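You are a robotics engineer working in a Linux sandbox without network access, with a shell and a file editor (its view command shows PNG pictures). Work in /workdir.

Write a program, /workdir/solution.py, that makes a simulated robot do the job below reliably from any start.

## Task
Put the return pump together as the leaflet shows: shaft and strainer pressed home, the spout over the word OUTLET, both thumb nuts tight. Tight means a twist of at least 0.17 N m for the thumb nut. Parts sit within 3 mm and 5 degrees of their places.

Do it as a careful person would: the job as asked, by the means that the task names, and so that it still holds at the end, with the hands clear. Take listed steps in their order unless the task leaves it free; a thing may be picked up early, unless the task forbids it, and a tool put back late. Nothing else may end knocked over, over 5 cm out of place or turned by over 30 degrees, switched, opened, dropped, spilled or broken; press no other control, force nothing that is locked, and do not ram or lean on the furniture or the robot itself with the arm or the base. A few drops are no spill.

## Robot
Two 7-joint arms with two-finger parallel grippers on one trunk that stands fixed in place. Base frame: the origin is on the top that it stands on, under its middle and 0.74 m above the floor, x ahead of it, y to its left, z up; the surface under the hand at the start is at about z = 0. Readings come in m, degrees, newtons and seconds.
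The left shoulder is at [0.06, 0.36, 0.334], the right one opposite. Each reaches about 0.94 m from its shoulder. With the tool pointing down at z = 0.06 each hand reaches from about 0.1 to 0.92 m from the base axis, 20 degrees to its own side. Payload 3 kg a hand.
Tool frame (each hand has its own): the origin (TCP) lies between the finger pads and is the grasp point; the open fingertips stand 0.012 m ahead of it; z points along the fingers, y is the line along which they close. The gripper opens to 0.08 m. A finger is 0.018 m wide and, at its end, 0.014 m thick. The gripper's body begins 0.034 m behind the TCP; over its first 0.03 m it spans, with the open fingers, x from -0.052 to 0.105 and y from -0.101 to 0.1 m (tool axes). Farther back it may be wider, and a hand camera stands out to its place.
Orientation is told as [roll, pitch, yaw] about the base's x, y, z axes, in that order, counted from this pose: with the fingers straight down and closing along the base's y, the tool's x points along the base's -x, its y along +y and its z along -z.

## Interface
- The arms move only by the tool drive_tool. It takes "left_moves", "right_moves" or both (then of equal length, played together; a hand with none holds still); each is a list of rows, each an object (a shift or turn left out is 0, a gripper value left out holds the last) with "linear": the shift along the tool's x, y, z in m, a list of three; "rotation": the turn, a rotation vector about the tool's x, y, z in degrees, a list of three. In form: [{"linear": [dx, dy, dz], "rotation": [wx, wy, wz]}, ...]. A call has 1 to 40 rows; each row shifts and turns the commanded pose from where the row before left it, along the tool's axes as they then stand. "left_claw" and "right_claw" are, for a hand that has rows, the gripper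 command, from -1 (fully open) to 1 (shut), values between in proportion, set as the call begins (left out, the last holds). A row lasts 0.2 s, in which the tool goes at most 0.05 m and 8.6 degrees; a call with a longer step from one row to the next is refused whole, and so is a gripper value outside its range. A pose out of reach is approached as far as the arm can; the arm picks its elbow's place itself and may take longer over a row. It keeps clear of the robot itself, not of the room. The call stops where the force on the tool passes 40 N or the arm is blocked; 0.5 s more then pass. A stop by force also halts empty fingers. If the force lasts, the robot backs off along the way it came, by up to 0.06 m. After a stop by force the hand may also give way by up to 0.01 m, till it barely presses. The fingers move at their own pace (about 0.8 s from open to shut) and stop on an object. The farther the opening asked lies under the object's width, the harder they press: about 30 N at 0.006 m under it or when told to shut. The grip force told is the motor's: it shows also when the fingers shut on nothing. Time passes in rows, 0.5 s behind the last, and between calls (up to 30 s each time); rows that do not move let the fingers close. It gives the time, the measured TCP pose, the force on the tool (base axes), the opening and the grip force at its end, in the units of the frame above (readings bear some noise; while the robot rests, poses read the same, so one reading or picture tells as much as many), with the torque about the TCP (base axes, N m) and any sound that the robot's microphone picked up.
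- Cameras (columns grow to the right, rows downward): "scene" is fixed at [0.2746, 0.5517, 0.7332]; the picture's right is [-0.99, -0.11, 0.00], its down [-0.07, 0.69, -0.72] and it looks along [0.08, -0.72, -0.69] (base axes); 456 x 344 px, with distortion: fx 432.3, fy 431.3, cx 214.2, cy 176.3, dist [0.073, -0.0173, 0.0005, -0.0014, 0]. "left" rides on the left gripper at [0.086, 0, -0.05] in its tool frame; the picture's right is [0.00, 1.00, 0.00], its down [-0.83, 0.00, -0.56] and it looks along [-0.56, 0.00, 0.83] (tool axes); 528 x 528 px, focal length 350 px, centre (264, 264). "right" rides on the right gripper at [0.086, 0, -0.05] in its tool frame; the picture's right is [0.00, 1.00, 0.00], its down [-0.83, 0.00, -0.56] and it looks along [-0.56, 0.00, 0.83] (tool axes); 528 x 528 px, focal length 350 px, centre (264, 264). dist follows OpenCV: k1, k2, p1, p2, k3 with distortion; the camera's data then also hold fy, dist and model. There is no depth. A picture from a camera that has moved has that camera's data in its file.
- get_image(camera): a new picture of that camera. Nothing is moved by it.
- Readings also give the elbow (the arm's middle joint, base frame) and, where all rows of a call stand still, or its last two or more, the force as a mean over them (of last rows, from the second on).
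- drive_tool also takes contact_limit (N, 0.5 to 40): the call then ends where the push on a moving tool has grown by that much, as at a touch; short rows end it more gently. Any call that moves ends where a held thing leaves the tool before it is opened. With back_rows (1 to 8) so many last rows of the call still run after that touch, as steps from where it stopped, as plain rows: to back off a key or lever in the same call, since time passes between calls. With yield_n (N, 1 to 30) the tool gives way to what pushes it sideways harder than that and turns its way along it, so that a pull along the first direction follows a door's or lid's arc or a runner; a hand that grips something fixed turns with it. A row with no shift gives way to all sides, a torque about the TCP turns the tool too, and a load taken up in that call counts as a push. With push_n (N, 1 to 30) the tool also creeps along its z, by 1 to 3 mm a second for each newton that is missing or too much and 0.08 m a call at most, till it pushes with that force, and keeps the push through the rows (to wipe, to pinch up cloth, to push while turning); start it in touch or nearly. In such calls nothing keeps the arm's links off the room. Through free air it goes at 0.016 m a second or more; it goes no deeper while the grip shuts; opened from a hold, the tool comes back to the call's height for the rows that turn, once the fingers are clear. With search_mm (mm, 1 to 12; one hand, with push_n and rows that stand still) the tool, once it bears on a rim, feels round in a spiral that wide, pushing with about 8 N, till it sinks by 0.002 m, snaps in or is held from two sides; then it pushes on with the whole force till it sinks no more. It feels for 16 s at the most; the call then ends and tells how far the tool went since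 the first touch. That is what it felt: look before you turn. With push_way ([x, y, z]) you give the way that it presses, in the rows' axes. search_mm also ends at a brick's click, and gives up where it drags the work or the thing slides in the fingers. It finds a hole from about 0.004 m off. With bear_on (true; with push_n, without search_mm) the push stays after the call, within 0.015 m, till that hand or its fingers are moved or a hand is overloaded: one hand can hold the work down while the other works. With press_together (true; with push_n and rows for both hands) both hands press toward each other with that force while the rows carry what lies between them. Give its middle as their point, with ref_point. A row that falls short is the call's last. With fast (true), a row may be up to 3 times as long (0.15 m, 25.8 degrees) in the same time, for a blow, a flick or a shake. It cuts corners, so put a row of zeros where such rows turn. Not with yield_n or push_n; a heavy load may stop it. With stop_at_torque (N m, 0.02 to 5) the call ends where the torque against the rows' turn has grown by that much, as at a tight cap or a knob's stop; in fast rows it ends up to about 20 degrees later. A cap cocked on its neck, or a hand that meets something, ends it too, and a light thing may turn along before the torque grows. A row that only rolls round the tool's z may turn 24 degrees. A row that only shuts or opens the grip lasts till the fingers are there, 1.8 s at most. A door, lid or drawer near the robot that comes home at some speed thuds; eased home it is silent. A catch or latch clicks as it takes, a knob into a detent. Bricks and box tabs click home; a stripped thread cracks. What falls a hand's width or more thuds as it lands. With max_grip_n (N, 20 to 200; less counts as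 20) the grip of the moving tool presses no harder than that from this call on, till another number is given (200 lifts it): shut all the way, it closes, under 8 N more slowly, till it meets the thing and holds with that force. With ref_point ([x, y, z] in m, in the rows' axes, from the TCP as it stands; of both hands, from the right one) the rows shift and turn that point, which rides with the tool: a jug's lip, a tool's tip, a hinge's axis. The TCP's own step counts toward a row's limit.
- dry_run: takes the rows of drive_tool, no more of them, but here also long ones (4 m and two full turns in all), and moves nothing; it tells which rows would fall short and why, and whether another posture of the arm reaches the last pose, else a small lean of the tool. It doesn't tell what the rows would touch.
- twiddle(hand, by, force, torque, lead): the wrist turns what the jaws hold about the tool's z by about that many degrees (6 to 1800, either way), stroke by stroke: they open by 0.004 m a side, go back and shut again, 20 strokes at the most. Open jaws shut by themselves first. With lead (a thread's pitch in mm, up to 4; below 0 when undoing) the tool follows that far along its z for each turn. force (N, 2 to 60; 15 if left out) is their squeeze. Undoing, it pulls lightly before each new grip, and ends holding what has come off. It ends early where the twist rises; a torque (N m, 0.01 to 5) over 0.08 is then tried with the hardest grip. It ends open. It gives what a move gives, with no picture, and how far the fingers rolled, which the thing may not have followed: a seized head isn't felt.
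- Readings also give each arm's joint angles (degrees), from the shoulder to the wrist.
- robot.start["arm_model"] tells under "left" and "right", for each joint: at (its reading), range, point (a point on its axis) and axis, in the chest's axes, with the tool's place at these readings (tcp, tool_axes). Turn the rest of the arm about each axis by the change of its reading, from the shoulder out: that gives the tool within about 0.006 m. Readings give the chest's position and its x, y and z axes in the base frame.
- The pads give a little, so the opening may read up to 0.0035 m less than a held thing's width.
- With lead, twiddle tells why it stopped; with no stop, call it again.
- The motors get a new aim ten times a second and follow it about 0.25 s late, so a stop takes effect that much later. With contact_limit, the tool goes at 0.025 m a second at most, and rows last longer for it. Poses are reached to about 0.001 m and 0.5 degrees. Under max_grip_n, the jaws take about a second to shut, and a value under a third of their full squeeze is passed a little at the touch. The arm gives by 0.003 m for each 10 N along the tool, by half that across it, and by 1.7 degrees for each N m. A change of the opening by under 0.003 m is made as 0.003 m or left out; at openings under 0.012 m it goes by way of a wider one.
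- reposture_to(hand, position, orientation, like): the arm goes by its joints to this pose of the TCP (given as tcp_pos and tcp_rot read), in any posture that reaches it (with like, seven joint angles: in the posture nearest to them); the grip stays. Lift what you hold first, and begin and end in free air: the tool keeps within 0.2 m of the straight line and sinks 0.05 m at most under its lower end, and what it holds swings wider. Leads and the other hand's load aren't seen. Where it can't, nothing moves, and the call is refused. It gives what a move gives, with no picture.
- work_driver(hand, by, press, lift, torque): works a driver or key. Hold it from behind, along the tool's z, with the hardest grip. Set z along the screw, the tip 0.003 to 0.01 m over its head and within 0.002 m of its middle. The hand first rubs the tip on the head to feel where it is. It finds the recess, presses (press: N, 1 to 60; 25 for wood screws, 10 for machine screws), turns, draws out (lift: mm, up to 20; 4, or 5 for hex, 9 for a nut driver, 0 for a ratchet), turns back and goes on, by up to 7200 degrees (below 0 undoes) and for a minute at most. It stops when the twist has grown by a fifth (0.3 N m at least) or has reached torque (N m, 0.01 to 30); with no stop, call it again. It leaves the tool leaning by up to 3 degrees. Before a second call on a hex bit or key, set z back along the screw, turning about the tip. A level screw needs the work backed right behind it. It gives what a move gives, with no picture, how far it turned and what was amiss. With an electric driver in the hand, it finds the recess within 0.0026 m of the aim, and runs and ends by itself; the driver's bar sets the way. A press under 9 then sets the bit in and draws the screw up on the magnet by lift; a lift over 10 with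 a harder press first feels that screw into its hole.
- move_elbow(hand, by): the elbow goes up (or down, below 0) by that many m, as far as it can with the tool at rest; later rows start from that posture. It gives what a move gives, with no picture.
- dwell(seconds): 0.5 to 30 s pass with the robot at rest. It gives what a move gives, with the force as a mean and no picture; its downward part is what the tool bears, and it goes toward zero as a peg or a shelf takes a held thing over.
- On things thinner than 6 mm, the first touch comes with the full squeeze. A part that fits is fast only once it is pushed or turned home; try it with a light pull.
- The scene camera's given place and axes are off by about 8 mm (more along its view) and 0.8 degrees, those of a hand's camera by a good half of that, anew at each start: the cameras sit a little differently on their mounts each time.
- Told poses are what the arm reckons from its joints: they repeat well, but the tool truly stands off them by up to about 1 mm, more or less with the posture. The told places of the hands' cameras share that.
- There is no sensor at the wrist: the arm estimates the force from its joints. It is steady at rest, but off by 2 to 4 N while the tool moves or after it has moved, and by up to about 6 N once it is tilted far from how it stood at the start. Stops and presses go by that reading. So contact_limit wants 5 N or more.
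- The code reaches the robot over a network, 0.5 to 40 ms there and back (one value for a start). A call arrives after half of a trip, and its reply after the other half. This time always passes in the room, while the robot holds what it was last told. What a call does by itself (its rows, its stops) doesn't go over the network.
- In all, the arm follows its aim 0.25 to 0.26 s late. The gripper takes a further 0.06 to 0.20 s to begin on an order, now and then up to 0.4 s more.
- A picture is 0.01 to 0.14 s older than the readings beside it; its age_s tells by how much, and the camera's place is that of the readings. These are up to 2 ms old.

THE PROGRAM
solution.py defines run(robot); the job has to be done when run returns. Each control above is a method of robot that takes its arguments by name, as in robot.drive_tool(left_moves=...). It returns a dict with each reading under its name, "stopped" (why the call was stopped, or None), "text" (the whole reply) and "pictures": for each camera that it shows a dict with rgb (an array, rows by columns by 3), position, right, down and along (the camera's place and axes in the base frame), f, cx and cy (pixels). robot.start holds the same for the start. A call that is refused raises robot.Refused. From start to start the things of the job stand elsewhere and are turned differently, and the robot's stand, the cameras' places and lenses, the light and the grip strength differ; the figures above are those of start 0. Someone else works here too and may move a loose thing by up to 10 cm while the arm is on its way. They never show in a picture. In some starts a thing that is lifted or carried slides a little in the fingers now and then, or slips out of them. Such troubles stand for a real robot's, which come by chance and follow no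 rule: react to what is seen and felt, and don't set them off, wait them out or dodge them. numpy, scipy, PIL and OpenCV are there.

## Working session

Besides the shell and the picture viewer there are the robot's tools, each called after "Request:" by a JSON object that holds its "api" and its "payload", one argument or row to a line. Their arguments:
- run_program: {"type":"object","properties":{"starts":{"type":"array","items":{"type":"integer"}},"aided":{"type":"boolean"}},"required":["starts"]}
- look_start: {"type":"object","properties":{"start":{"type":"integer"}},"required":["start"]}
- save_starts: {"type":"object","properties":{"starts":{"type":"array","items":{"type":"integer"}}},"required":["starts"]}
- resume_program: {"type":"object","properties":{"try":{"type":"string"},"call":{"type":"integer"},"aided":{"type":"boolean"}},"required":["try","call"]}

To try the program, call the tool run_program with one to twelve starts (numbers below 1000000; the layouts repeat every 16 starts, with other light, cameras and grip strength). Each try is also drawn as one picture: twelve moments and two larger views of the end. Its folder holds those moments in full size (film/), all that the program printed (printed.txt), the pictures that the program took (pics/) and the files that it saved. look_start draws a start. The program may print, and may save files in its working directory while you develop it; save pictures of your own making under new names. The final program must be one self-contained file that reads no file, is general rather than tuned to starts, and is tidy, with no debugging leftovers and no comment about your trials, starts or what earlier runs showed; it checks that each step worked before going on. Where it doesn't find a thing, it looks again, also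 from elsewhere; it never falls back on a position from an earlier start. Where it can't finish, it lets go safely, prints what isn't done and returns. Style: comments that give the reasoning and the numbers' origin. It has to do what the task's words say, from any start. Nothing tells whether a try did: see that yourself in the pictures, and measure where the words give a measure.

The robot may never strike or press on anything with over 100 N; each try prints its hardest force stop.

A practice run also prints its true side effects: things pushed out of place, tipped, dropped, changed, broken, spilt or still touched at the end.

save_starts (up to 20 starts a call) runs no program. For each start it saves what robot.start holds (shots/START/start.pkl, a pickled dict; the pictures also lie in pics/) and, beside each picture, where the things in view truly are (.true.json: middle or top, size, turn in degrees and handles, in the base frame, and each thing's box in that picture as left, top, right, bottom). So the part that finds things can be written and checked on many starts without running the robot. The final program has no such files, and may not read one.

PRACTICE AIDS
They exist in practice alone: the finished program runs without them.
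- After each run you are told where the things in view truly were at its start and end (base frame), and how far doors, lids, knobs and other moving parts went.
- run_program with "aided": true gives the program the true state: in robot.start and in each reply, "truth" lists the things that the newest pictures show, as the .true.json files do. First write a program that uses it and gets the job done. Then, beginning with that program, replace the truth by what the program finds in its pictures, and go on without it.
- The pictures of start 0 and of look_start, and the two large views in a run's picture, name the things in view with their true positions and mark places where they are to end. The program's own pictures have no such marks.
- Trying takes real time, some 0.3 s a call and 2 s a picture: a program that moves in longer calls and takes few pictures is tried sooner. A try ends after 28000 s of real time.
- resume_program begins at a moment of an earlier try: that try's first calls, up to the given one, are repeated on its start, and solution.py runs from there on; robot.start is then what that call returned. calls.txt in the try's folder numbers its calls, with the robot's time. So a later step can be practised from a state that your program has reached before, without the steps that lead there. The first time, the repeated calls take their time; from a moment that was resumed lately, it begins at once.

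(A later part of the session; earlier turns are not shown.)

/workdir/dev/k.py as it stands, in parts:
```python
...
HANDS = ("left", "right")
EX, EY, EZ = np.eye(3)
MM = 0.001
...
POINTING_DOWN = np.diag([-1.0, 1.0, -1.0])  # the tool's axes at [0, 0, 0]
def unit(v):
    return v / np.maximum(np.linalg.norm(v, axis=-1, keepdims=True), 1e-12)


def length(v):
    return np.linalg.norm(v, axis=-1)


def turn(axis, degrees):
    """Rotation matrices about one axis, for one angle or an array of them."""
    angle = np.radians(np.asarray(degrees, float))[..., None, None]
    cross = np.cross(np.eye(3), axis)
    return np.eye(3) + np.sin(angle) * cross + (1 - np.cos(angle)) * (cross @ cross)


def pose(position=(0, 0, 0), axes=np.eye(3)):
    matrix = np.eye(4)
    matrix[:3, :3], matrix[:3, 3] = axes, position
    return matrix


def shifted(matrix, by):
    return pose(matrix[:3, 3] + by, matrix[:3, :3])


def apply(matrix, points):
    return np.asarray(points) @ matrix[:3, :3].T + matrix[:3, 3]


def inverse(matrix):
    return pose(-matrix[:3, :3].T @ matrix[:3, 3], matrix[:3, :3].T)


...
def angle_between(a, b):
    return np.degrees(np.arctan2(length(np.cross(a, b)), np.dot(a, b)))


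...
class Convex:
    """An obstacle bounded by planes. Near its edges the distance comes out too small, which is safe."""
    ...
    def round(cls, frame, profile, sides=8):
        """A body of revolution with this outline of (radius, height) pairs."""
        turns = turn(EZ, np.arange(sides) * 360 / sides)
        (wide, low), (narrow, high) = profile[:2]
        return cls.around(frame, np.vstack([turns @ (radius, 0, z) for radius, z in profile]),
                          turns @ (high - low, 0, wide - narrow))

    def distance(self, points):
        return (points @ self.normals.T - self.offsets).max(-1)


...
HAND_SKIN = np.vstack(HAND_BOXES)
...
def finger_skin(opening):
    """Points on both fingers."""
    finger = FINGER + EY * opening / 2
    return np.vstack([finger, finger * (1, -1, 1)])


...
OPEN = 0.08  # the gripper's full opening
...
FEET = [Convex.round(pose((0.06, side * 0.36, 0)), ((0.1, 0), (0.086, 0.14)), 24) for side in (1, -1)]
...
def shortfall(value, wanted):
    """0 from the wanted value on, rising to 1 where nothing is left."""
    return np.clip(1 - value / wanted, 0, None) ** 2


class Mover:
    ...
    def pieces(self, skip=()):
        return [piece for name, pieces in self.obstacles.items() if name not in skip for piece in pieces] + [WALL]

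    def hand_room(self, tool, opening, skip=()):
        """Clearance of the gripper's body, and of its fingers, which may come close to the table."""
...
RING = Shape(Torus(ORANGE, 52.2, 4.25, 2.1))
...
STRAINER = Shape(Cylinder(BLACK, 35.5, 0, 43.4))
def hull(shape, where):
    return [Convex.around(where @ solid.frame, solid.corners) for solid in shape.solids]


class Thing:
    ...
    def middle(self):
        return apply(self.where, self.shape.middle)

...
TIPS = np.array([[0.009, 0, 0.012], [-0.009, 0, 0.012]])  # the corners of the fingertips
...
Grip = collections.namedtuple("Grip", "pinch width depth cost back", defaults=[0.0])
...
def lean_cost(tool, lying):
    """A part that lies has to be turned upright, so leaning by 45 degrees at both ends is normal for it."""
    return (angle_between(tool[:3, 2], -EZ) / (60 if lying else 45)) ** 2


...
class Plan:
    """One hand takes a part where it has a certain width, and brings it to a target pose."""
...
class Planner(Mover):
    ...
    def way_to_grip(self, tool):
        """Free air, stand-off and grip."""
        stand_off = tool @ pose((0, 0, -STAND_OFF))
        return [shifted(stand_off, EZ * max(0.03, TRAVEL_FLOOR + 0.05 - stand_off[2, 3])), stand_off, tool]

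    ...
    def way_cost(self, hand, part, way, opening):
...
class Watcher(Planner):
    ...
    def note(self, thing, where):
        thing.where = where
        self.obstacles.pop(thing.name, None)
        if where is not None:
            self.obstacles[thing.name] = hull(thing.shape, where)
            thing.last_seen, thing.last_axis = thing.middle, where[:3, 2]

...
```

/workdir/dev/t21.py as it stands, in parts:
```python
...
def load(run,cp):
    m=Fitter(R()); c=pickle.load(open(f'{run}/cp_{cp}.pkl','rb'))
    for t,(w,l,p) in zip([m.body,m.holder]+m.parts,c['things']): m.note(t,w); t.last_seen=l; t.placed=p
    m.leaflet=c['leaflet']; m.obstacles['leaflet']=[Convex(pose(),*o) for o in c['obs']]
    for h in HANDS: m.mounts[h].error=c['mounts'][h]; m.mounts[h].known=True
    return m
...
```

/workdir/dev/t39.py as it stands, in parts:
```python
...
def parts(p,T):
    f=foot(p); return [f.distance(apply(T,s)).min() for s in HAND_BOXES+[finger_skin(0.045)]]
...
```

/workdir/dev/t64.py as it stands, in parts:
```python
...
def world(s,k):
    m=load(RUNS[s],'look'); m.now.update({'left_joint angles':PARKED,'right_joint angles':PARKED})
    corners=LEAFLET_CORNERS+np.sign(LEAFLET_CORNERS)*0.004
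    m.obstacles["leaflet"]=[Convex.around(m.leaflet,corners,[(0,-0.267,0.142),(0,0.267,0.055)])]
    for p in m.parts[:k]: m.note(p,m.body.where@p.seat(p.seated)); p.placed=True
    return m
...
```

View /workdir/pics/m.png

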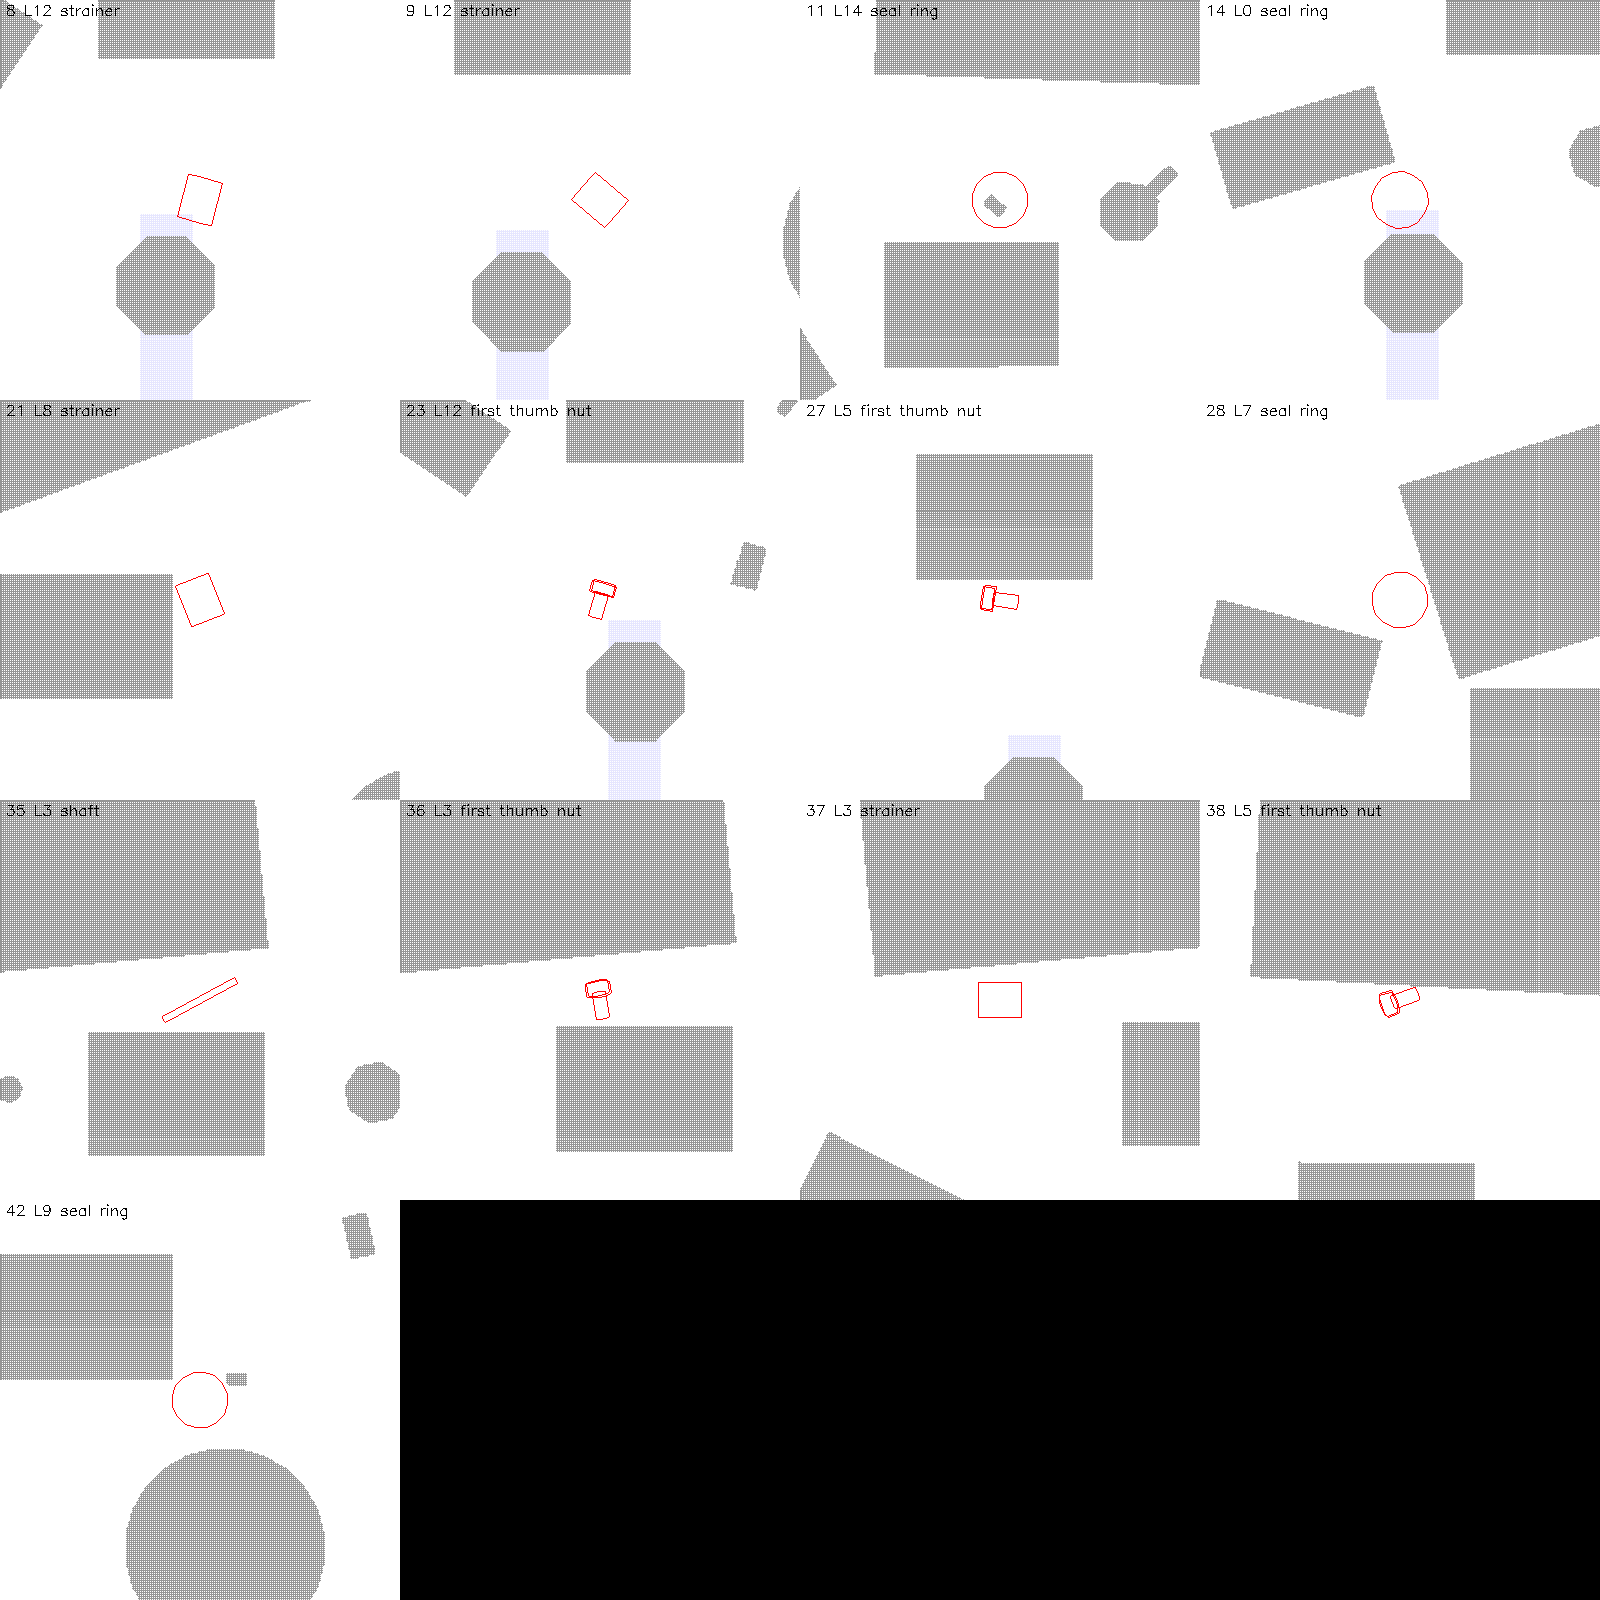

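```bash
cd /workdir; cat src/a_geom.py | sed -n 1,126p; sed -n 1,125p src/d_shapes.py
```

```text
"""Put the return pump together as its leaflet shows.

The order is shaft, impeller, seal ring, cover, both thumb nuts, strainer. The hand cameras look over
the bench, and measured outlines of the things are fitted to the pictures. Each part is taken by the
hand that reaches it best, seen in that hand together with the pump, felt into its seat, and seen
there before the next one is begun. A part that has been moved, or has slipped, is looked for again.
"""
import collections
import copy
import itertools
import re

import cv2
import numpy as np
from scipy.spatial.transform import Rotation

HANDS = ("left", "right")
EX, EY, EZ = np.eye(3)
MM = 0.001


class Trouble(Exception):
    """A step did not work; the text says what was seen or felt."""


# ------------------------------------------------------------------ geometry
# Poses are 4 x 4 matrices in the base frame, lengths in m, angles in degrees.

POINTING_DOWN = np.diag([-1.0, 1.0, -1.0])  # the tool's axes at [0, 0, 0]


def unit(v):
    return v / np.maximum(np.linalg.norm(v, axis=-1, keepdims=True), 1e-12)


def length(v):
    return np.linalg.norm(v, axis=-1)


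def turn(axis, degrees):
    """Rotation matrices about one axis, for one angle or an array of them."""
    angle = np.radians(np.asarray(degrees, float))[..., None, None]
    cross = np.cross(np.eye(3), axis)
    return np.eye(3) + np.sin(angle) * cross + (1 - np.cos(angle)) * (cross @ cross)


def pose(position=(0, 0, 0), axes=np.eye(3)):
    matrix = np.eye(4)
    matrix[:3, :3], matrix[:3, 3] = axes, position
    return matrix


def shifted(matrix, by):
    return pose(matrix[:3, 3] + by, matrix[:3, :3])


def apply(matrix, points):
    return np.asarray(points) @ matrix[:3, :3].T + matrix[:3, 3]


def inverse(matrix):
    return pose(-matrix[:3, :3].T @ matrix[:3, 3], matrix[:3, :3].T)


def rotvec(axes):
    return Rotation.from_matrix(axes).as_rotvec(degrees=True)


def from_rotvec(vector):
    return Rotation.from_rotvec(vector, degrees=True).as_matrix()


def angle_between(a, b):
    return np.degrees(np.arctan2(length(np.cross(a, b)), np.dot(a, b)))


def heading(v):
    return np.degrees(np.arctan2(v[1], v[0]))


def wrapped(degrees):
    return (degrees + 180) % 360 - 180


def apart(a, b):
    """The distance and the angle between two poses."""
    return length(a[:3, 3] - b[:3, 3]), length(rotvec(a[:3, :3].T @ b[:3, :3]))


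def between(a, b, share):
    """The pose that lies this share of the way from a to b."""
    axes = a[:3, :3] @ from_rotvec(share * rotvec(a[:3, :3].T @ b[:3, :3]))
    return pose(a[:3, 3] + share * (b[:3, 3] - a[:3, 3]), axes)


class Convex:
    """An obstacle bounded by planes. Near its edges the distance comes out too small, which is safe."""

    def __init__(self, frame, normals, offsets, top=0.0):
        self.top = top
        self.normals = np.asarray(normals, float) @ frame[:3, :3].T
        self.offsets = np.asarray(offsets, float) + self.normals @ frame[:3, 3]

    @classmethod
    def around(cls, frame, points, more_normals=()):
        """The hull of some points, bounded in 26 directions."""
        normals = [n for n in itertools.product((-1, 0, 1), repeat=3) if any(n)]
        normals = unit(np.array(normals + list(more_normals), float))
        return cls(frame, normals, (np.asarray(points) @ normals.T).max(0), apply(frame, points)[:, 2].max())

    @classmethod
    def box(cls, frame, low, high):
        return cls.around(frame, list(itertools.product(*zip(low, high))))

    @classmethod
    def round(cls, frame, profile, sides=8):
        """A body of revolution with this outline of (radius, height) pairs."""
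        turns = turn(EZ, np.arange(sides) * 360 / sides)
        (wide, low), (narrow, high) = profile[:2]
        return cls.around(frame, np.vstack([turns @ (radius, 0, z) for radius, z in profile]),
                          turns @ (high - low, 0, wide - narrow))

    def distance(self, points):
        return (points @ self.normals.T - self.offsets).max(-1)


# ------------------------------------------------------------------ shapes, for finding things by their outlines
# A tone weighs log red, green and blue so that a material stands out from what is around it.
# Only differences across an edge are used, so the light and a camera's colour cast drop out.
WHITE, BLACK, BLUE, ORANGE, WOOD, PAPER = range(6)
TONES = np.array([[1.2, 1.2, 1.2], [-0.7, -0.7, -0.7], [-1.6, 0, 1.6], [2.2, -2.2, 0], [3.5, 0, -3.5],
                  [4.5, 1, -3.5]], np.float32)
NO_TONE = -1
SHADED = -2  # an upright white face, which may look just like the bench


def circle(radius, z, spacing):
    """Points and tangents of a circle about the z axis."""
    count = max(16, int(2 * np.pi * radius / spacing))
    axes = turn(EZ, np.arange(count) * 360 / count)
    return axes[:, :, 0] * radius + EZ * z, axes[:, :, 1]


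def segment(a, b, spacing):
    """Points and tangents of a straight edge, short of its corners."""
    count = max(2, int(length(b - a) / spacing))
    return np.linspace(a, b, count + 2)[1:-1], np.tile(unit(b - a), (count, 1))


def slab(eye, rays, low, high):
    """Where rays enter and leave the space between two parallel planes."""
    rays = np.where(np.abs(rays) < 1e-12, 1e-12, rays)
    a, b = (low - eye) / rays, (high - eye) / rays
    return np.minimum(a, b), np.maximum(a, b)


class Cylinder:
    """A cylinder about the z axis of its frame; sizes in mm."""

    def __init__(self, tone, diameter, bottom, top, at=(0, 0, 0), axes=np.eye(3)):
        self.tone, self.frame = tone, pose(np.array(at) * MM, axes)
        self.radius, self.bottom, self.top = diameter * MM / 2, bottom * MM, top * MM
        self.corners = np.vstack([circle(self.radius, z, 1)[0] for z in (self.bottom, self.top)])

    def edges(self, eye, spacing):
        lines = [circle(self.radius, z, spacing) for z in (self.bottom, self.top)]
        if length(eye[:2]) > self.radius:
            for side in (1, -1):
                grazed = heading(eye) + side * np.degrees(np.arccos(self.radius / length(eye[:2])))
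                foot = turn(EZ, grazed) @ EX * self.radius
                lines.append(segment(foot + EZ * self.bottom, foot + EZ * self.top, spacing))
        return lines

    def hit(self, eye, rays):
        a, b = (rays[:, :2] ** 2).sum(1) + 1e-18, rays[:, :2] @ eye[:2]
        square = b * b - a * (eye[:2] @ eye[:2] - self.radius ** 2)
        root = np.sqrt(np.maximum(square, 0))
        enter, leave = slab(eye[2], rays[:, 2], self.bottom, self.top)
        enter, leave = np.maximum(enter, (-b - root) / a), np.minimum(leave, (-b + root) / a)
        return np.where((square > 0) & (enter < leave), enter, np.inf)


class Block:
    """A box; sizes in mm."""

    def __init__(self, tone, size, bottom, top, at=(0, 0, 0), axes=np.eye(3)):
        self.tone, self.frame = tone, pose(np.array(at) * MM, axes)
        self.low = np.array([-size[0] / 2, -size[1] / 2, bottom]) * MM
        self.high = np.array([size[0] / 2, size[1] / 2, top]) * MM
        self.corners = np.array(list(itertools.product(*zip(self.low, self.high))))

    def edges(self, eye, spacing):
        return [segment(a, b, spacing) for a, b in itertools.combinations(self.corners, 2) if (a != b).sum() == 1]

    def hit(self, eye, rays):
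        enter, leave = slab(eye, rays, self.low, self.high)
        return np.where(enter.max(1) < leave.min(1), enter.max(1), np.inf)


class Torus:
    """A ring of round section about the z axis; sizes in mm."""

    def __init__(self, tone, diameter, thickness, z=0):
        self.tone, self.frame = tone, pose((0, 0, z * MM))
        self.radius, self.tube = diameter * MM / 2, thickness * MM / 2
        self.corners = np.vstack([circle(self.radius + self.tube, z, 1)[0] for z in (-self.tube, self.tube)])

    def edges(self, eye, spacing):
        core, tangents = circle(self.radius, 0, spacing)
        sideways = unit(np.cross(tangents, core - eye)) * self.tube
        return [(core + sideways, tangents), (core - sideways, tangents)]

    def hit(self, eye, rays):
        core = circle(self.radius, 0, self.tube / 2)[0] - eye
        along = rays @ core.T
        return np.where((core ** 2).sum(1) - along ** 2 < self.tube ** 2, along, np.inf).min(1)


class Shape:
    """Solids, and marks: the rims of holes and steps, which show within one material."""

    def __init__(self, *solids, marks=(), screens=(), ends=()):
        self.solids, self.marks, self.screens = list(solids), list(marks), list(screens)
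        self.on_its_side = Shape(*solids, *ends) if ends else self
        self.by_tone = True
        self.corners = np.vstack([apply(solid.frame, solid.corners) for solid in solids])
        self.middle = (self.corners.min(0) + self.corners.max(0)) / 2

    def among(self, screen, where, by_tone=True):
        """The same shape, partly hidden by another one that has this pose in its frame.

        Seen from the side, against anything at all, its tones tell nothing and only its edges count.
        """
        shape = Shape(*self.solids, marks=self.marks, screens=joined((screen, where)).solids)
        shape.by_tone = by_tone
        return shape

    def by_edges(self):
        """The same shape, to be known by its edges alone."""
        shape = Shape(*self.solids, marks=self.marks, ends=self.on_its_side.solids[len(self.solids):])
        shape.by_tone = shape.on_its_side.by_tone = False
        return shape

    def first_hit(self, eye, points):
        """Distance and tone of what the eye sees towards each point."""
        rays, solids = unit(points - eye), self.solids + self.screens
        hits = np.array([solid.hit(apply(inverse(solid.frame), eye), rays @ solid.frame[:3, :3]) for solid in solids])
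        tones = np.array([solid.tone for solid in solids])[hits.argmin(0)]
        return hits.min(0), np.where(np.isfinite(hits.min(0)), tones, NO_TONE)

    def outline(self, eye, spacing):
```

```bash
cd /workdir/dev; pgrep -f t64.py; tail -qn1 mc0.txt mc1.txt; cat > t66.py <<'EOF'
from t64 import *
import k as K
K.FEET[:]=[Convex.round(pose((0.06, side * 0.36, 0)), ((0.103, 0), (0.09, 0.14)), 24) for side in (1, -1)]
def stray(part,where,rng,count,ROLL,ASIDE):
    skin,found=apply(where,part.skin),[]; top=2*part.shape.middle[2]
    for _ in range(count):
        spin,tilt,roll=rng.uniform((0,-55,-ROLL),(360,55,ROLL))
        axes=turn(EZ,spin)@POINTING_DOWN@turn(EY,tilt)@turn(EX,roll)
        lengthwise=abs(axes[:,1]@where[:3,2])>0.6
        if part.shape is STRAINER and lengthwise: continue
        point=apply(where,EZ*(top/2 if lengthwise or part.shape is RING else rng.uniform(0.002,top-0.002)))
        if part.shape is RING: point=point+unit(axes[:,0]*(1,1,0))*rng.uniform(-0.018,0.018)
        local=(skin-point)@axes; b=local[np.abs(local[:,0])<0.011,1]
        spare=(OPEN-0.012-np.ptp(b))/2
        if spare<0: continue
        aside=rng.uniform(-1,1)*min(spare,ASIDE)
        centre=point+axes[:,1]*((b.min()+b.max())/2+aside)
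        found.append(Grip(pose(centre,axes),np.ptp(b)+2*abs(aside),rng.choice([np.inf,5*MM]),2+2*abs(axes[:,1]@where[:3,2])+100*abs(aside)+abs(roll)/10))
    return found
def options(self,part,where,grips):
    corners, plans = apply(where, part.shape.corners), []
    supports = [piece for piece in self.pieces([part.name]) if piece.top < max(corners[:, 2].min(), 0) + 0.012 and piece.distance(corners).min() < 0.04]
    for pinch, width, depth, cost, back in grips:
        tool, plan = pinch @ pose((0, 0, -back)), Plan(cost, width=width)
        tips = apply(tool, TIPS)[:, 2].min()
        fingers = apply(tool, np.vstack([finger_skin(plan.opening), finger_skin(width)]))
        raised = max(0, pinch[2, 3] - depth - tips, 0.5 * MM - fingers[:,2].min())
        for piece in supports:
            over = piece.distance(fingers * (1, 1, 0) + EZ * (piece.top - MM)) < 0.5 * MM
            raised = max(raised, piece.top + 0.5 * MM - fingers[over, 2].min(initial=1))
        plan.held, bite = inverse(where) @ shifted(tool, EZ * raised), pinch[2, 3] - tips - raised - abs(tool[2,1])*min(width,part.width)/2
        if bite > MM and part.hull.distance(apply(plan.held, HAND_SKIN)).min() > 4 * MM:
            plan.sink = 3 * MM if bite < 4 * MM else 0.0
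            plan.cost += lean_cost(tool, abs(where[2, 2]) < 0.9) * (1 + shortfall(bite, 6 * MM) * 4)
            plan.cost += 3 * shortfall(bite, 6 * MM)
            plans += [plan]
    return plans
B=pickle.load(open('mc0.pkl','rb'))+pickle.load(open('mc1.pkl','rb')); rng=np.random.default_rng(0)
for i,(s,k,kind,w,c) in list(enumerate(B))[int(sys.argv[1])::2]:
    m=world(s,k); p=m.parts[k]; m.note(p,w); out=[]
    for ROLL,ASIDE in ((0,0.01),(0,0.04),(20,0.04)):
        O=options(m,p,w,stray(p,w,rng,2500,ROLL,ASIDE)); O.sort(key=lambda o:o.cost); good=[]
        for o in O:
            if m.hand_room(shifted(w@o.held,EZ*0.002),o.opening,[p.name])<1.5*MM: continue
            cs=[m.way_cost(h,p,m.way_to_grip(w@o.held),o.opening) for h in HANDS]
            if min(cs)<20: good.append(o.cost+min(cs))
            if len(good)>=10: break
        out.append(f"{len(good):2d}:{min(good,default=0):4.1f}")
    print(i,s,p.name[:9],kind,(p.middle[:2]*1000).round(),f't{angle_between(w[:3,2],EZ):.0f}','foot',round(1000*min(length(p.middle[:2]-a.shoulder[:2]) for a in m.arms.values())),c and round(c,1),'|',*out,flush=True)
EOF
export OMP_NUM_THREADS=1 OPENBLAS_NUM_THREADS=1; (python t66.py 0 > a0.txt 2>&1 &); timeout 570 python t66.py 1 > a1.txt 2>&1; sleep 5; sort -n a0.txt a1.txt
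```

```text
total 304
total 304
0 4 shaft drop [ 58. 282.] t0 foot 78 None |  0: 0.0  0: 0.0  0: 0.0
1 6 shaft far [ 81. 441.] t90 foot 84 None |  0: 0.0  0: 0.0  0: 0.0
2 6 seal ring drop [ 41. 480.] t0 foot 121 None |  0: 0.0  0: 0.0  0: 0.0
3 6 seal ring far [177. 382.] t0 foot 119 14.1 |  0: 0.0  0: 0.0  0: 0.0
4 8 shaft drop [131. 315.] t0 foot 84 None |  0: 0.0  0: 0.0  0: 0.0
5 10 shaft drop [209. 297.] t90 foot 162 11.7 |  3: 8.4 10: 6.8  0: 0.0
6 10 first thu drop [ 172. -361.] t90 foot 112 None |  0: 0.0  0: 0.0  0: 0.0
7 10 second th far [ 155. -301.] t77 foot 112 None |  0: 0.0  0: 0.0  0: 0.0
8 12 strainer move [ 87. -33.] t89 foot 328 None |  1: 6.6  2: 8.9  7: 6.1
9 12 strainer drop [103. -77.] t90 foot 286 None | 10: 6.0 10: 5.3  3: 8.9
10 14 shaft far [191. -12.] t90 foot 371 9.4 | 10: 7.6 10: 7.2  2: 8.0
11 14 seal ring far [395. -48.] t0 foot 458 None | 10: 4.1 10: 5.1  7: 4.6
12 14 first thu drop [ 144. -293.] t90 foot 108 None |  0: 0.0  0: 0.0  0: 0.0
13 0 shaft drop [ 96. 215.] t90 foot 149 12.2 | 10: 8.4 10: 8.0  0: 0.0
14 0 seal ring drop [83. 14.] t0 foot 347 None |  0: 0.0  0: 0.0  0: 0.0
15 4 first thu move [ 148. -264.] t89 foot 130 11.3 |  4: 6.8  4: 7.8  7: 7.9
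16 4 shaft drop [ 72. 258.] t90 foot 102 None |  0: 0.0  0: 0.0  0: 0.0
17 4 first thu drop [ 177. -338.] t77 foot 119 None |  0: 0.0  3: 8.5  6: 8.4
18 6 seal ring drop [ 49. 464.] t0 foot 105 None |  0: 0.0  0: 0.0  0: 0.0
19 6 seal ring far [154. 373.] t0 foot 95 None |  0: 0.0  0: 0.0  0: 0.0
20 8 shaft far [206. -22.] t90 foot 368 12.7 |  5: 6.7  3: 7.6  0: 0.0
21 8 strainer far [ 327. -135.] t90 foot 349 None | 10: 4.0 10: 4.2 10: 4.8
22 10 second th drop [ 183. -359.] t90 foot 123 None |  0: 0.0  1:12.5  1:11.7
23 12 first thu move [92. 36.] t90 foot 326 None |  4: 6.3  4: 8.4  4: 6.2
24 1 shaft far [187. -35.] t90 foot 349 9.1 | 10: 4.8 10: 7.1  5: 6.5
25 3 strainer move [ 168. -311.] t90 foot 118 None |  1: 6.6  2: 8.8  1:12.1
26 5 shaft drop [140. 390.] t90 foot 85 None |  0: 0.0  0: 0.0  0: 0.0
27 5 first thu drop [206.  35.] t90 foot 357 None |  0: 0.0  1:11.8  0: 0.0
28 7 seal ring drop [441. 239.] t0 foot 400 None |  2: 8.9  1: 8.7  0: 0.0
29 9 impeller drop [  27. -227.] t82 foot 137 10.2 | 10: 8.3 10: 8.5 10: 7.4
30 9 first thu far [ 163. -281.] t0 foot 130 None |  0: 0.0  0: 0.0  0: 0.0
31 11 shaft drop [185. 410.] t90 foot 135 9.9 | 10: 6.8 10: 6.4  0: 0.0
32 13 impeller drop [216. 337.] t82 foot 157 10.7 | 10: 4.6 10: 3.6 10: 5.4
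33 15 shaft far [151. 307.] t90 foot 105 None |  0: 0.0  0: 0.0  0: 0.0
34 15 impeller drop [ 80. 258.] t82 foot 103 None |  0: 0.0  0: 0.0  0: 0.0
35 3 shaft far [384. 157.] t90 foot 382 None |  0: 0.0  0: 0.0  0: 0.0
36 3 first thu far [379. 225.] t77 foot 346 None |  0: 0.0  0: 0.0  1: 8.0
37 3 strainer far [374. 391.] t90 foot 315 None |  0: 0.0  0: 0.0  2: 9.5
38 5 first thu far [513.  16.] t77 foot 569 None | 10: 5.4 10: 5.1  9: 6.4
39 7 shaft far [397. 232.] t90 foot 360 13.2 |  0: 0.0  0: 0.0  0: 0.0
40 9 first thu move [ 159. -383.] t90 foot 101 None |  0: 0.0  0: 0.0  0: 0.0
41 9 shaft drop [108. 205.] t90 foot 162 9.6 | 10: 5.9 10: 6.5  3: 8.7
42 9 seal ring far [ 208. -334.] t0 foot 150 None |  3: 8.7  3: 8.7  0: 0.0
43 9 first thu far [ 159. -370.] t77 foot 99 None |  0: 0.0  0: 0.0  0: 0.0
```

```bash
cd /workdir; cat runs/0{52,55,59,61,70}_*/printed.txt | grep -v "^done\|assembled" | sed 's/first \|second //' | cut -c1-90 | sort | uniq -c | sort -rn | head -30; ls -d runs/0{52,55,59,61,70}_* | wc -l; grep -h "INSPECT" runs/0{55,59,70}_*/log.txt | grep -v "thumb nut 0.[89].*166" | awk '$0 ~ / 0\.[6-9]/' | cut -c1-130 | head -50
```

```text
     20 thumb nut: no grip on it is in reach
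     18 seal ring: there is no place to put it down
     13 impeller: it does not show on its seat
      5 thumb nut: the left hand did not arrive: stopped in row 5 (left hand): the held thing left
      3 thumb nut: the right hand did not arrive: stopped in row 6 (right hand): the held thing le
      3 thumb nut: the left hand did not arrive: stopped in row 4 (left hand): the held thing left
      3 strainer: the fingers did not get hold of it
      3 impeller: the fingers did not get hold of it
      2 thumb nut: the second thumb nut was not found
      2 thumb nut: the right hand did not arrive: stopped in row 9 (right hand): the held thing le
      2 thumb nut: the right arm did not arrive: None
      2 seal ring: the right hand did not arrive: out of reach
      2 seal ring: no clear way for the right arm
      1 thumb nut: the right hand did not arrive: stopped in row 8 (right hand): the held thing le
      1 thumb nut: the right hand did not arrive: stopped in row 7 (right hand): the held thing le
      1 thumb nut: the right hand did not arrive: stopped in row 4 (right hand): the held thing le
      1 thumb nut: the right hand did not arrive: stopped in row 12 (right hand): the held thing l
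      1 thumb nut: the right arm did not arrive: stopped (right hand): the held thing left the too
      1 thumb nut: the left hand did not arrive: stopped in row 8 (left hand): the held thing left
      1 thumb nut: the left hand did not arrive: stopped in row 6 (left hand): the held thing left
      1 thumb nut: the fingers did not get hold of it
      1 thumb nut: it has slid too far in the fingers
      1 thumb nut: it does not show on its seat
      1 thumb nut: it does not go onto its seat
      1 strainer: the right hand did not arrive: stopped in row 9 (right hand): the held thing lef
      1 strainer: the right hand did not arrive: stopped in row 8 (right hand): the held thing lef
      1 strainer: the right hand did not arrive: stopped in row 8 (right hand): the arm was blocke
      1 strainer: the right hand did not arrive: stopped in row 6 (right hand): the held thing lef
      1 strainer: the right hand did not arrive: stopped in row 4 (right hand): the held thing lef
      1 strainer: the right arm did not arrive: None
58
263 408   INSPECT cover 0.93 est [ 361.8 -255.9   20.5] tilt 0.0 | true-est [ 0.2 -0.1  0.5] tilt 0 z [0.0, 0.042] shot 35
1091 1751   INSPECT second thumb nut 0.92 est [ 711.7 -283.7   10.5] tilt 76.7 | true-est [ 0.3 -1.3  0.5] tilt 77 z [-0.008, 0.02
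1135 1818   INSPECT second thumb nut 0.79 est [ 451.5 -271.1   10.6] tilt 77.4 | true-est [-0.5 -0.9  0.4] tilt 77 z [-0.008, 0.02
172 278   INSPECT impeller 0.91 est [181.4 263.   33.1] tilt 0.0 | true-est [ 0.6  1.  -0.1] tilt 0 z [0.0, 0.066] shot 27
330 520   INSPECT first thumb nut 0.86 est [ 420.6 -174.6   10.3] tilt 76.6 | true-est [-1.6  0.6  0.7] tilt 77 z [-0.008, 0.029] 
262 420   INSPECT cover 0.95 est [206.  -5.  21.] tilt 0.0 | true-est [-0.  0. -0.] tilt 0 z [0.0, 0.042] shot 34
175 289   INSPECT impeller 0.76 est [286.2 291.8  16.6] tilt 82.5 | true-est [-1.2 -0.8 -0.6] tilt 82 z [-0.014, 0.046] shot 28
301 516   INSPECT first thumb nut 0.88 est [ 297.9 -412.3   10. ] tilt 77.1 | true-est [-0.9 -0.7  1. ] tilt 77 z [-0.008, 0.029] 
175 305   INSPECT impeller 0.69 est [323.  333.7  17.1] tilt 82.1 | true-est [-1.  -0.7 -1.1] tilt 82 z [-0.006, 0.039] shot 27
186 321   INSPECT impeller 0.71 est [323.  334.1  16.8] tilt 82.6 | true-est [-1.  -1.1 -0.8] tilt 82 z [-0.006, 0.039] shot 30
637 1064   INSPECT second thumb nut 0.89 est [429.9  68.9  11. ] tilt 77.0 | true-est [0.1 0.1 0. ] tilt 77 z [-0.008, 0.029] shot
322 512   INSPECT first thumb nut 0.85 est [ 134.9 -176.8   10.7] tilt 77.2 | true-est [-0.9  0.8  0.3] tilt 77 z [-0.008, 0.029] 
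360 565   INSPECT first thumb nut 0.72 est [ 187.7 -210.6   12.5] tilt 89.5 | true-est [ 0.3 -0.4 -0.5] tilt 90 z [-0.003, 0.027] 
536 834   INSPECT second thumb nut 0.91 est [ 366.1 -155.6   10.9] tilt 77.2 | true-est [-1.1 -0.4  0.1] tilt 78 z [-0.01, 0.032] 
938 1386   INSPECT strainer 0.87 est [ 262.  -349.4   17.9] tilt 90.0 | true-est [-0.   0.4  0.1] tilt 90 z [-0.001, 0.037] shot 7
265 444   INSPECT cover 0.96 est [470.5 191.5  20.7] tilt 0.0 | true-est [ 0.5 -0.5  0.3] tilt 0 z [0.0, 0.042] shot 36
477 793   INSPECT second thumb nut 0.97 est [219.5 -40.9  18.2] tilt 180.0 | true-est [ 0.5 -0.1 -0.2] tilt 180 z [0.0, 0.037] sho
518 861   INSPECT second thumb nut 0.9 est [ 219.1 -101.5   10.7] tilt 76.4 | true-est [0.9 0.5 0.3] tilt 77 z [-0.008, 0.029] sho
180 314   INSPECT impeller 0.74 est [308.1 412.2  16.7] tilt 82.4 | true-est [-1.1 -1.2 -0.7] tilt 82 z [-0.012, 0.044] shot 27
384 643   INSPECT first thumb nut 0.97 est [395.4 -75.5  18.1] tilt 180.0 | true-est [-0.4  0.5 -0.1] tilt 180 z [0.0, 0.037] shot
430 720   INSPECT first thumb nut 0.81 est [431.2 -72.3  10.4] tilt 76.2 | true-est [-0.2  0.3  0.6] tilt 77 z [-0.008, 0.029] sho
616 1034   INSPECT second thumb nut 0.87 est [434.2  58.9  10.6] tilt 78.3 | true-est [-0.2  0.1  0.4] tilt 78 z [-0.01, 0.032] sh
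995 1550   INSPECT strainer 0.98 est [ 214.2 -336.3   21.9] tilt 0.0 | true-est [-0.2  0.3  0.1] tilt 180 z [0.0, 0.044] shot 86
1031 1622   INSPECT strainer 0.9 est [ 279.4 -262.7   17.6] tilt 89.6 | true-est [ 0.6 -0.3  0.4] tilt 90 z [-0.002, 0.038] shot 9
184 328   INSPECT impeller 0.73 est [189.3 292.8  17. ] tilt 82.3 | true-est [ 0.7  0.2 -1. ] tilt 82 z [-0.006, 0.039] shot 28
225 402   INSPECT impeller 0.76 est [204.    7.6  17.1] tilt 82.2 | true-est [ 1.   0.4 -1.1] tilt 82 z [-0.006, 0.039] shot 34
380 648   INSPECT cover 0.94 est [ 305.7 -299.3   20.8] tilt 0.0 | true-est [ 0.3 -0.7  0.2] tilt 0 z [0.0, 0.042] shot 50
629 1051   INSPECT second thumb nut 0.87 est [215.5  13.7  10.5] tilt 78.2 | true-est [ 0.5 -1.7  0.5] tilt 78 z [-0.01, 0.032] sh
483 786   INSPECT second thumb nut 0.94 est [ 453.4 -482.7   10.7] tilt 77.7 | true-est [1.6 0.7 0.3] tilt 77 z [-0.008, 0.029] sh
518 837   INSPECT second thumb nut 0.9 est [ 357.1 -619.1   10.6] tilt 77.3 | true-est [1.9 0.1 0.4] tilt 77 z [-0.008, 0.029] sho
546 873   INSPECT second thumb nut 0.92 est [ 332.7 -606.9   18.1] tilt 180.0 | true-est [ 1.3 -0.1 -0.1] tilt 180 z [0.0, 0.037] 
601 986   INSPECT second thumb nut 0.83 est [ 270.9 -312.5   10.5] tilt 77.5 | true-est [0.1 0.5 0.5] tilt 78 z [-0.01, 0.032] sho
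499 797   INSPECT second thumb nut 0.84 est [ 264.7 -278.6   18.2] tilt 180.0 | true-est [ 0.3  0.6 -0.2] tilt 180 z [0.0, 0.037] 
557 913   INSPECT second thumb nut 0.75 est [ 264.3 -294.7   10.7] tilt 76.6 | true-est [ 1.7 -1.3  0.3] tilt 77 z [-0.008, 0.029]
903 1367   INSPECT strainer 0.99 est [285.8 -21.7  21.9] tilt 0.0 | true-est [0.2 0.7 0.1] tilt 180 z [0.0, 0.044] shot 73
943 1422   INSPECT strainer 0.98 est [285.   -8.9  17.8] tilt 90.1 | true-est [-0.   0.9  0.2] tilt 90 z [-0.007, 0.044] shot 79
335 567   INSPECT first thumb nut 0.92 est [374.9 290.6  10.9] tilt 77.3 | true-est [-0.9 -0.6  0.1] tilt 77 z [-0.008, 0.029] sho
371 625   INSPECT first thumb nut 0.9 est [358.8 -27.4  10.8] tilt 76.5 | true-est [ 0.2 -0.6  0.2] tilt 77 z [-0.008, 0.029] shot
922 1431   INSPECT strainer 0.84 est [ 247.6 -406.5   17.7] tilt 90.2 | true-est [ 0.4 -0.5  0.3] tilt 90 z [-0.003, 0.039] shot 7
385 736   INSPECT first thumb nut 0.91 est [ 167.  -285.    12.2] tilt 89.6 | true-est [-1.   0.  -0.2] tilt 90 z [-0.006, 0.03] s
319 548   INSPECT first thumb nut 0.81 est [230.1 211.8  10.8] tilt 76.9 | true-est [-0.1 -0.8  0.2] tilt 77 z [-0.008, 0.029] sho
378 648   INSPECT first thumb nut 0.75 est [ 331.3 -160.1   10.8] tilt 79.1 | true-est [-0.3  0.1  0.2] tilt 77 z [-0.008, 0.029] 
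329 573   INSPECT first thumb nut 0.69 est [320.  -27.2  12.1] tilt 89.1 | true-est [-1.   1.2 -0.1] tilt 90 z [-0.003, 0.027] sho
335 579   INSPECT first thumb nut 0.68 est [320.3 -27.4  12.7] tilt 89.1 | true-est [-1.3  1.4 -0.7] tilt 90 z [-0.003, 0.027] sho
```

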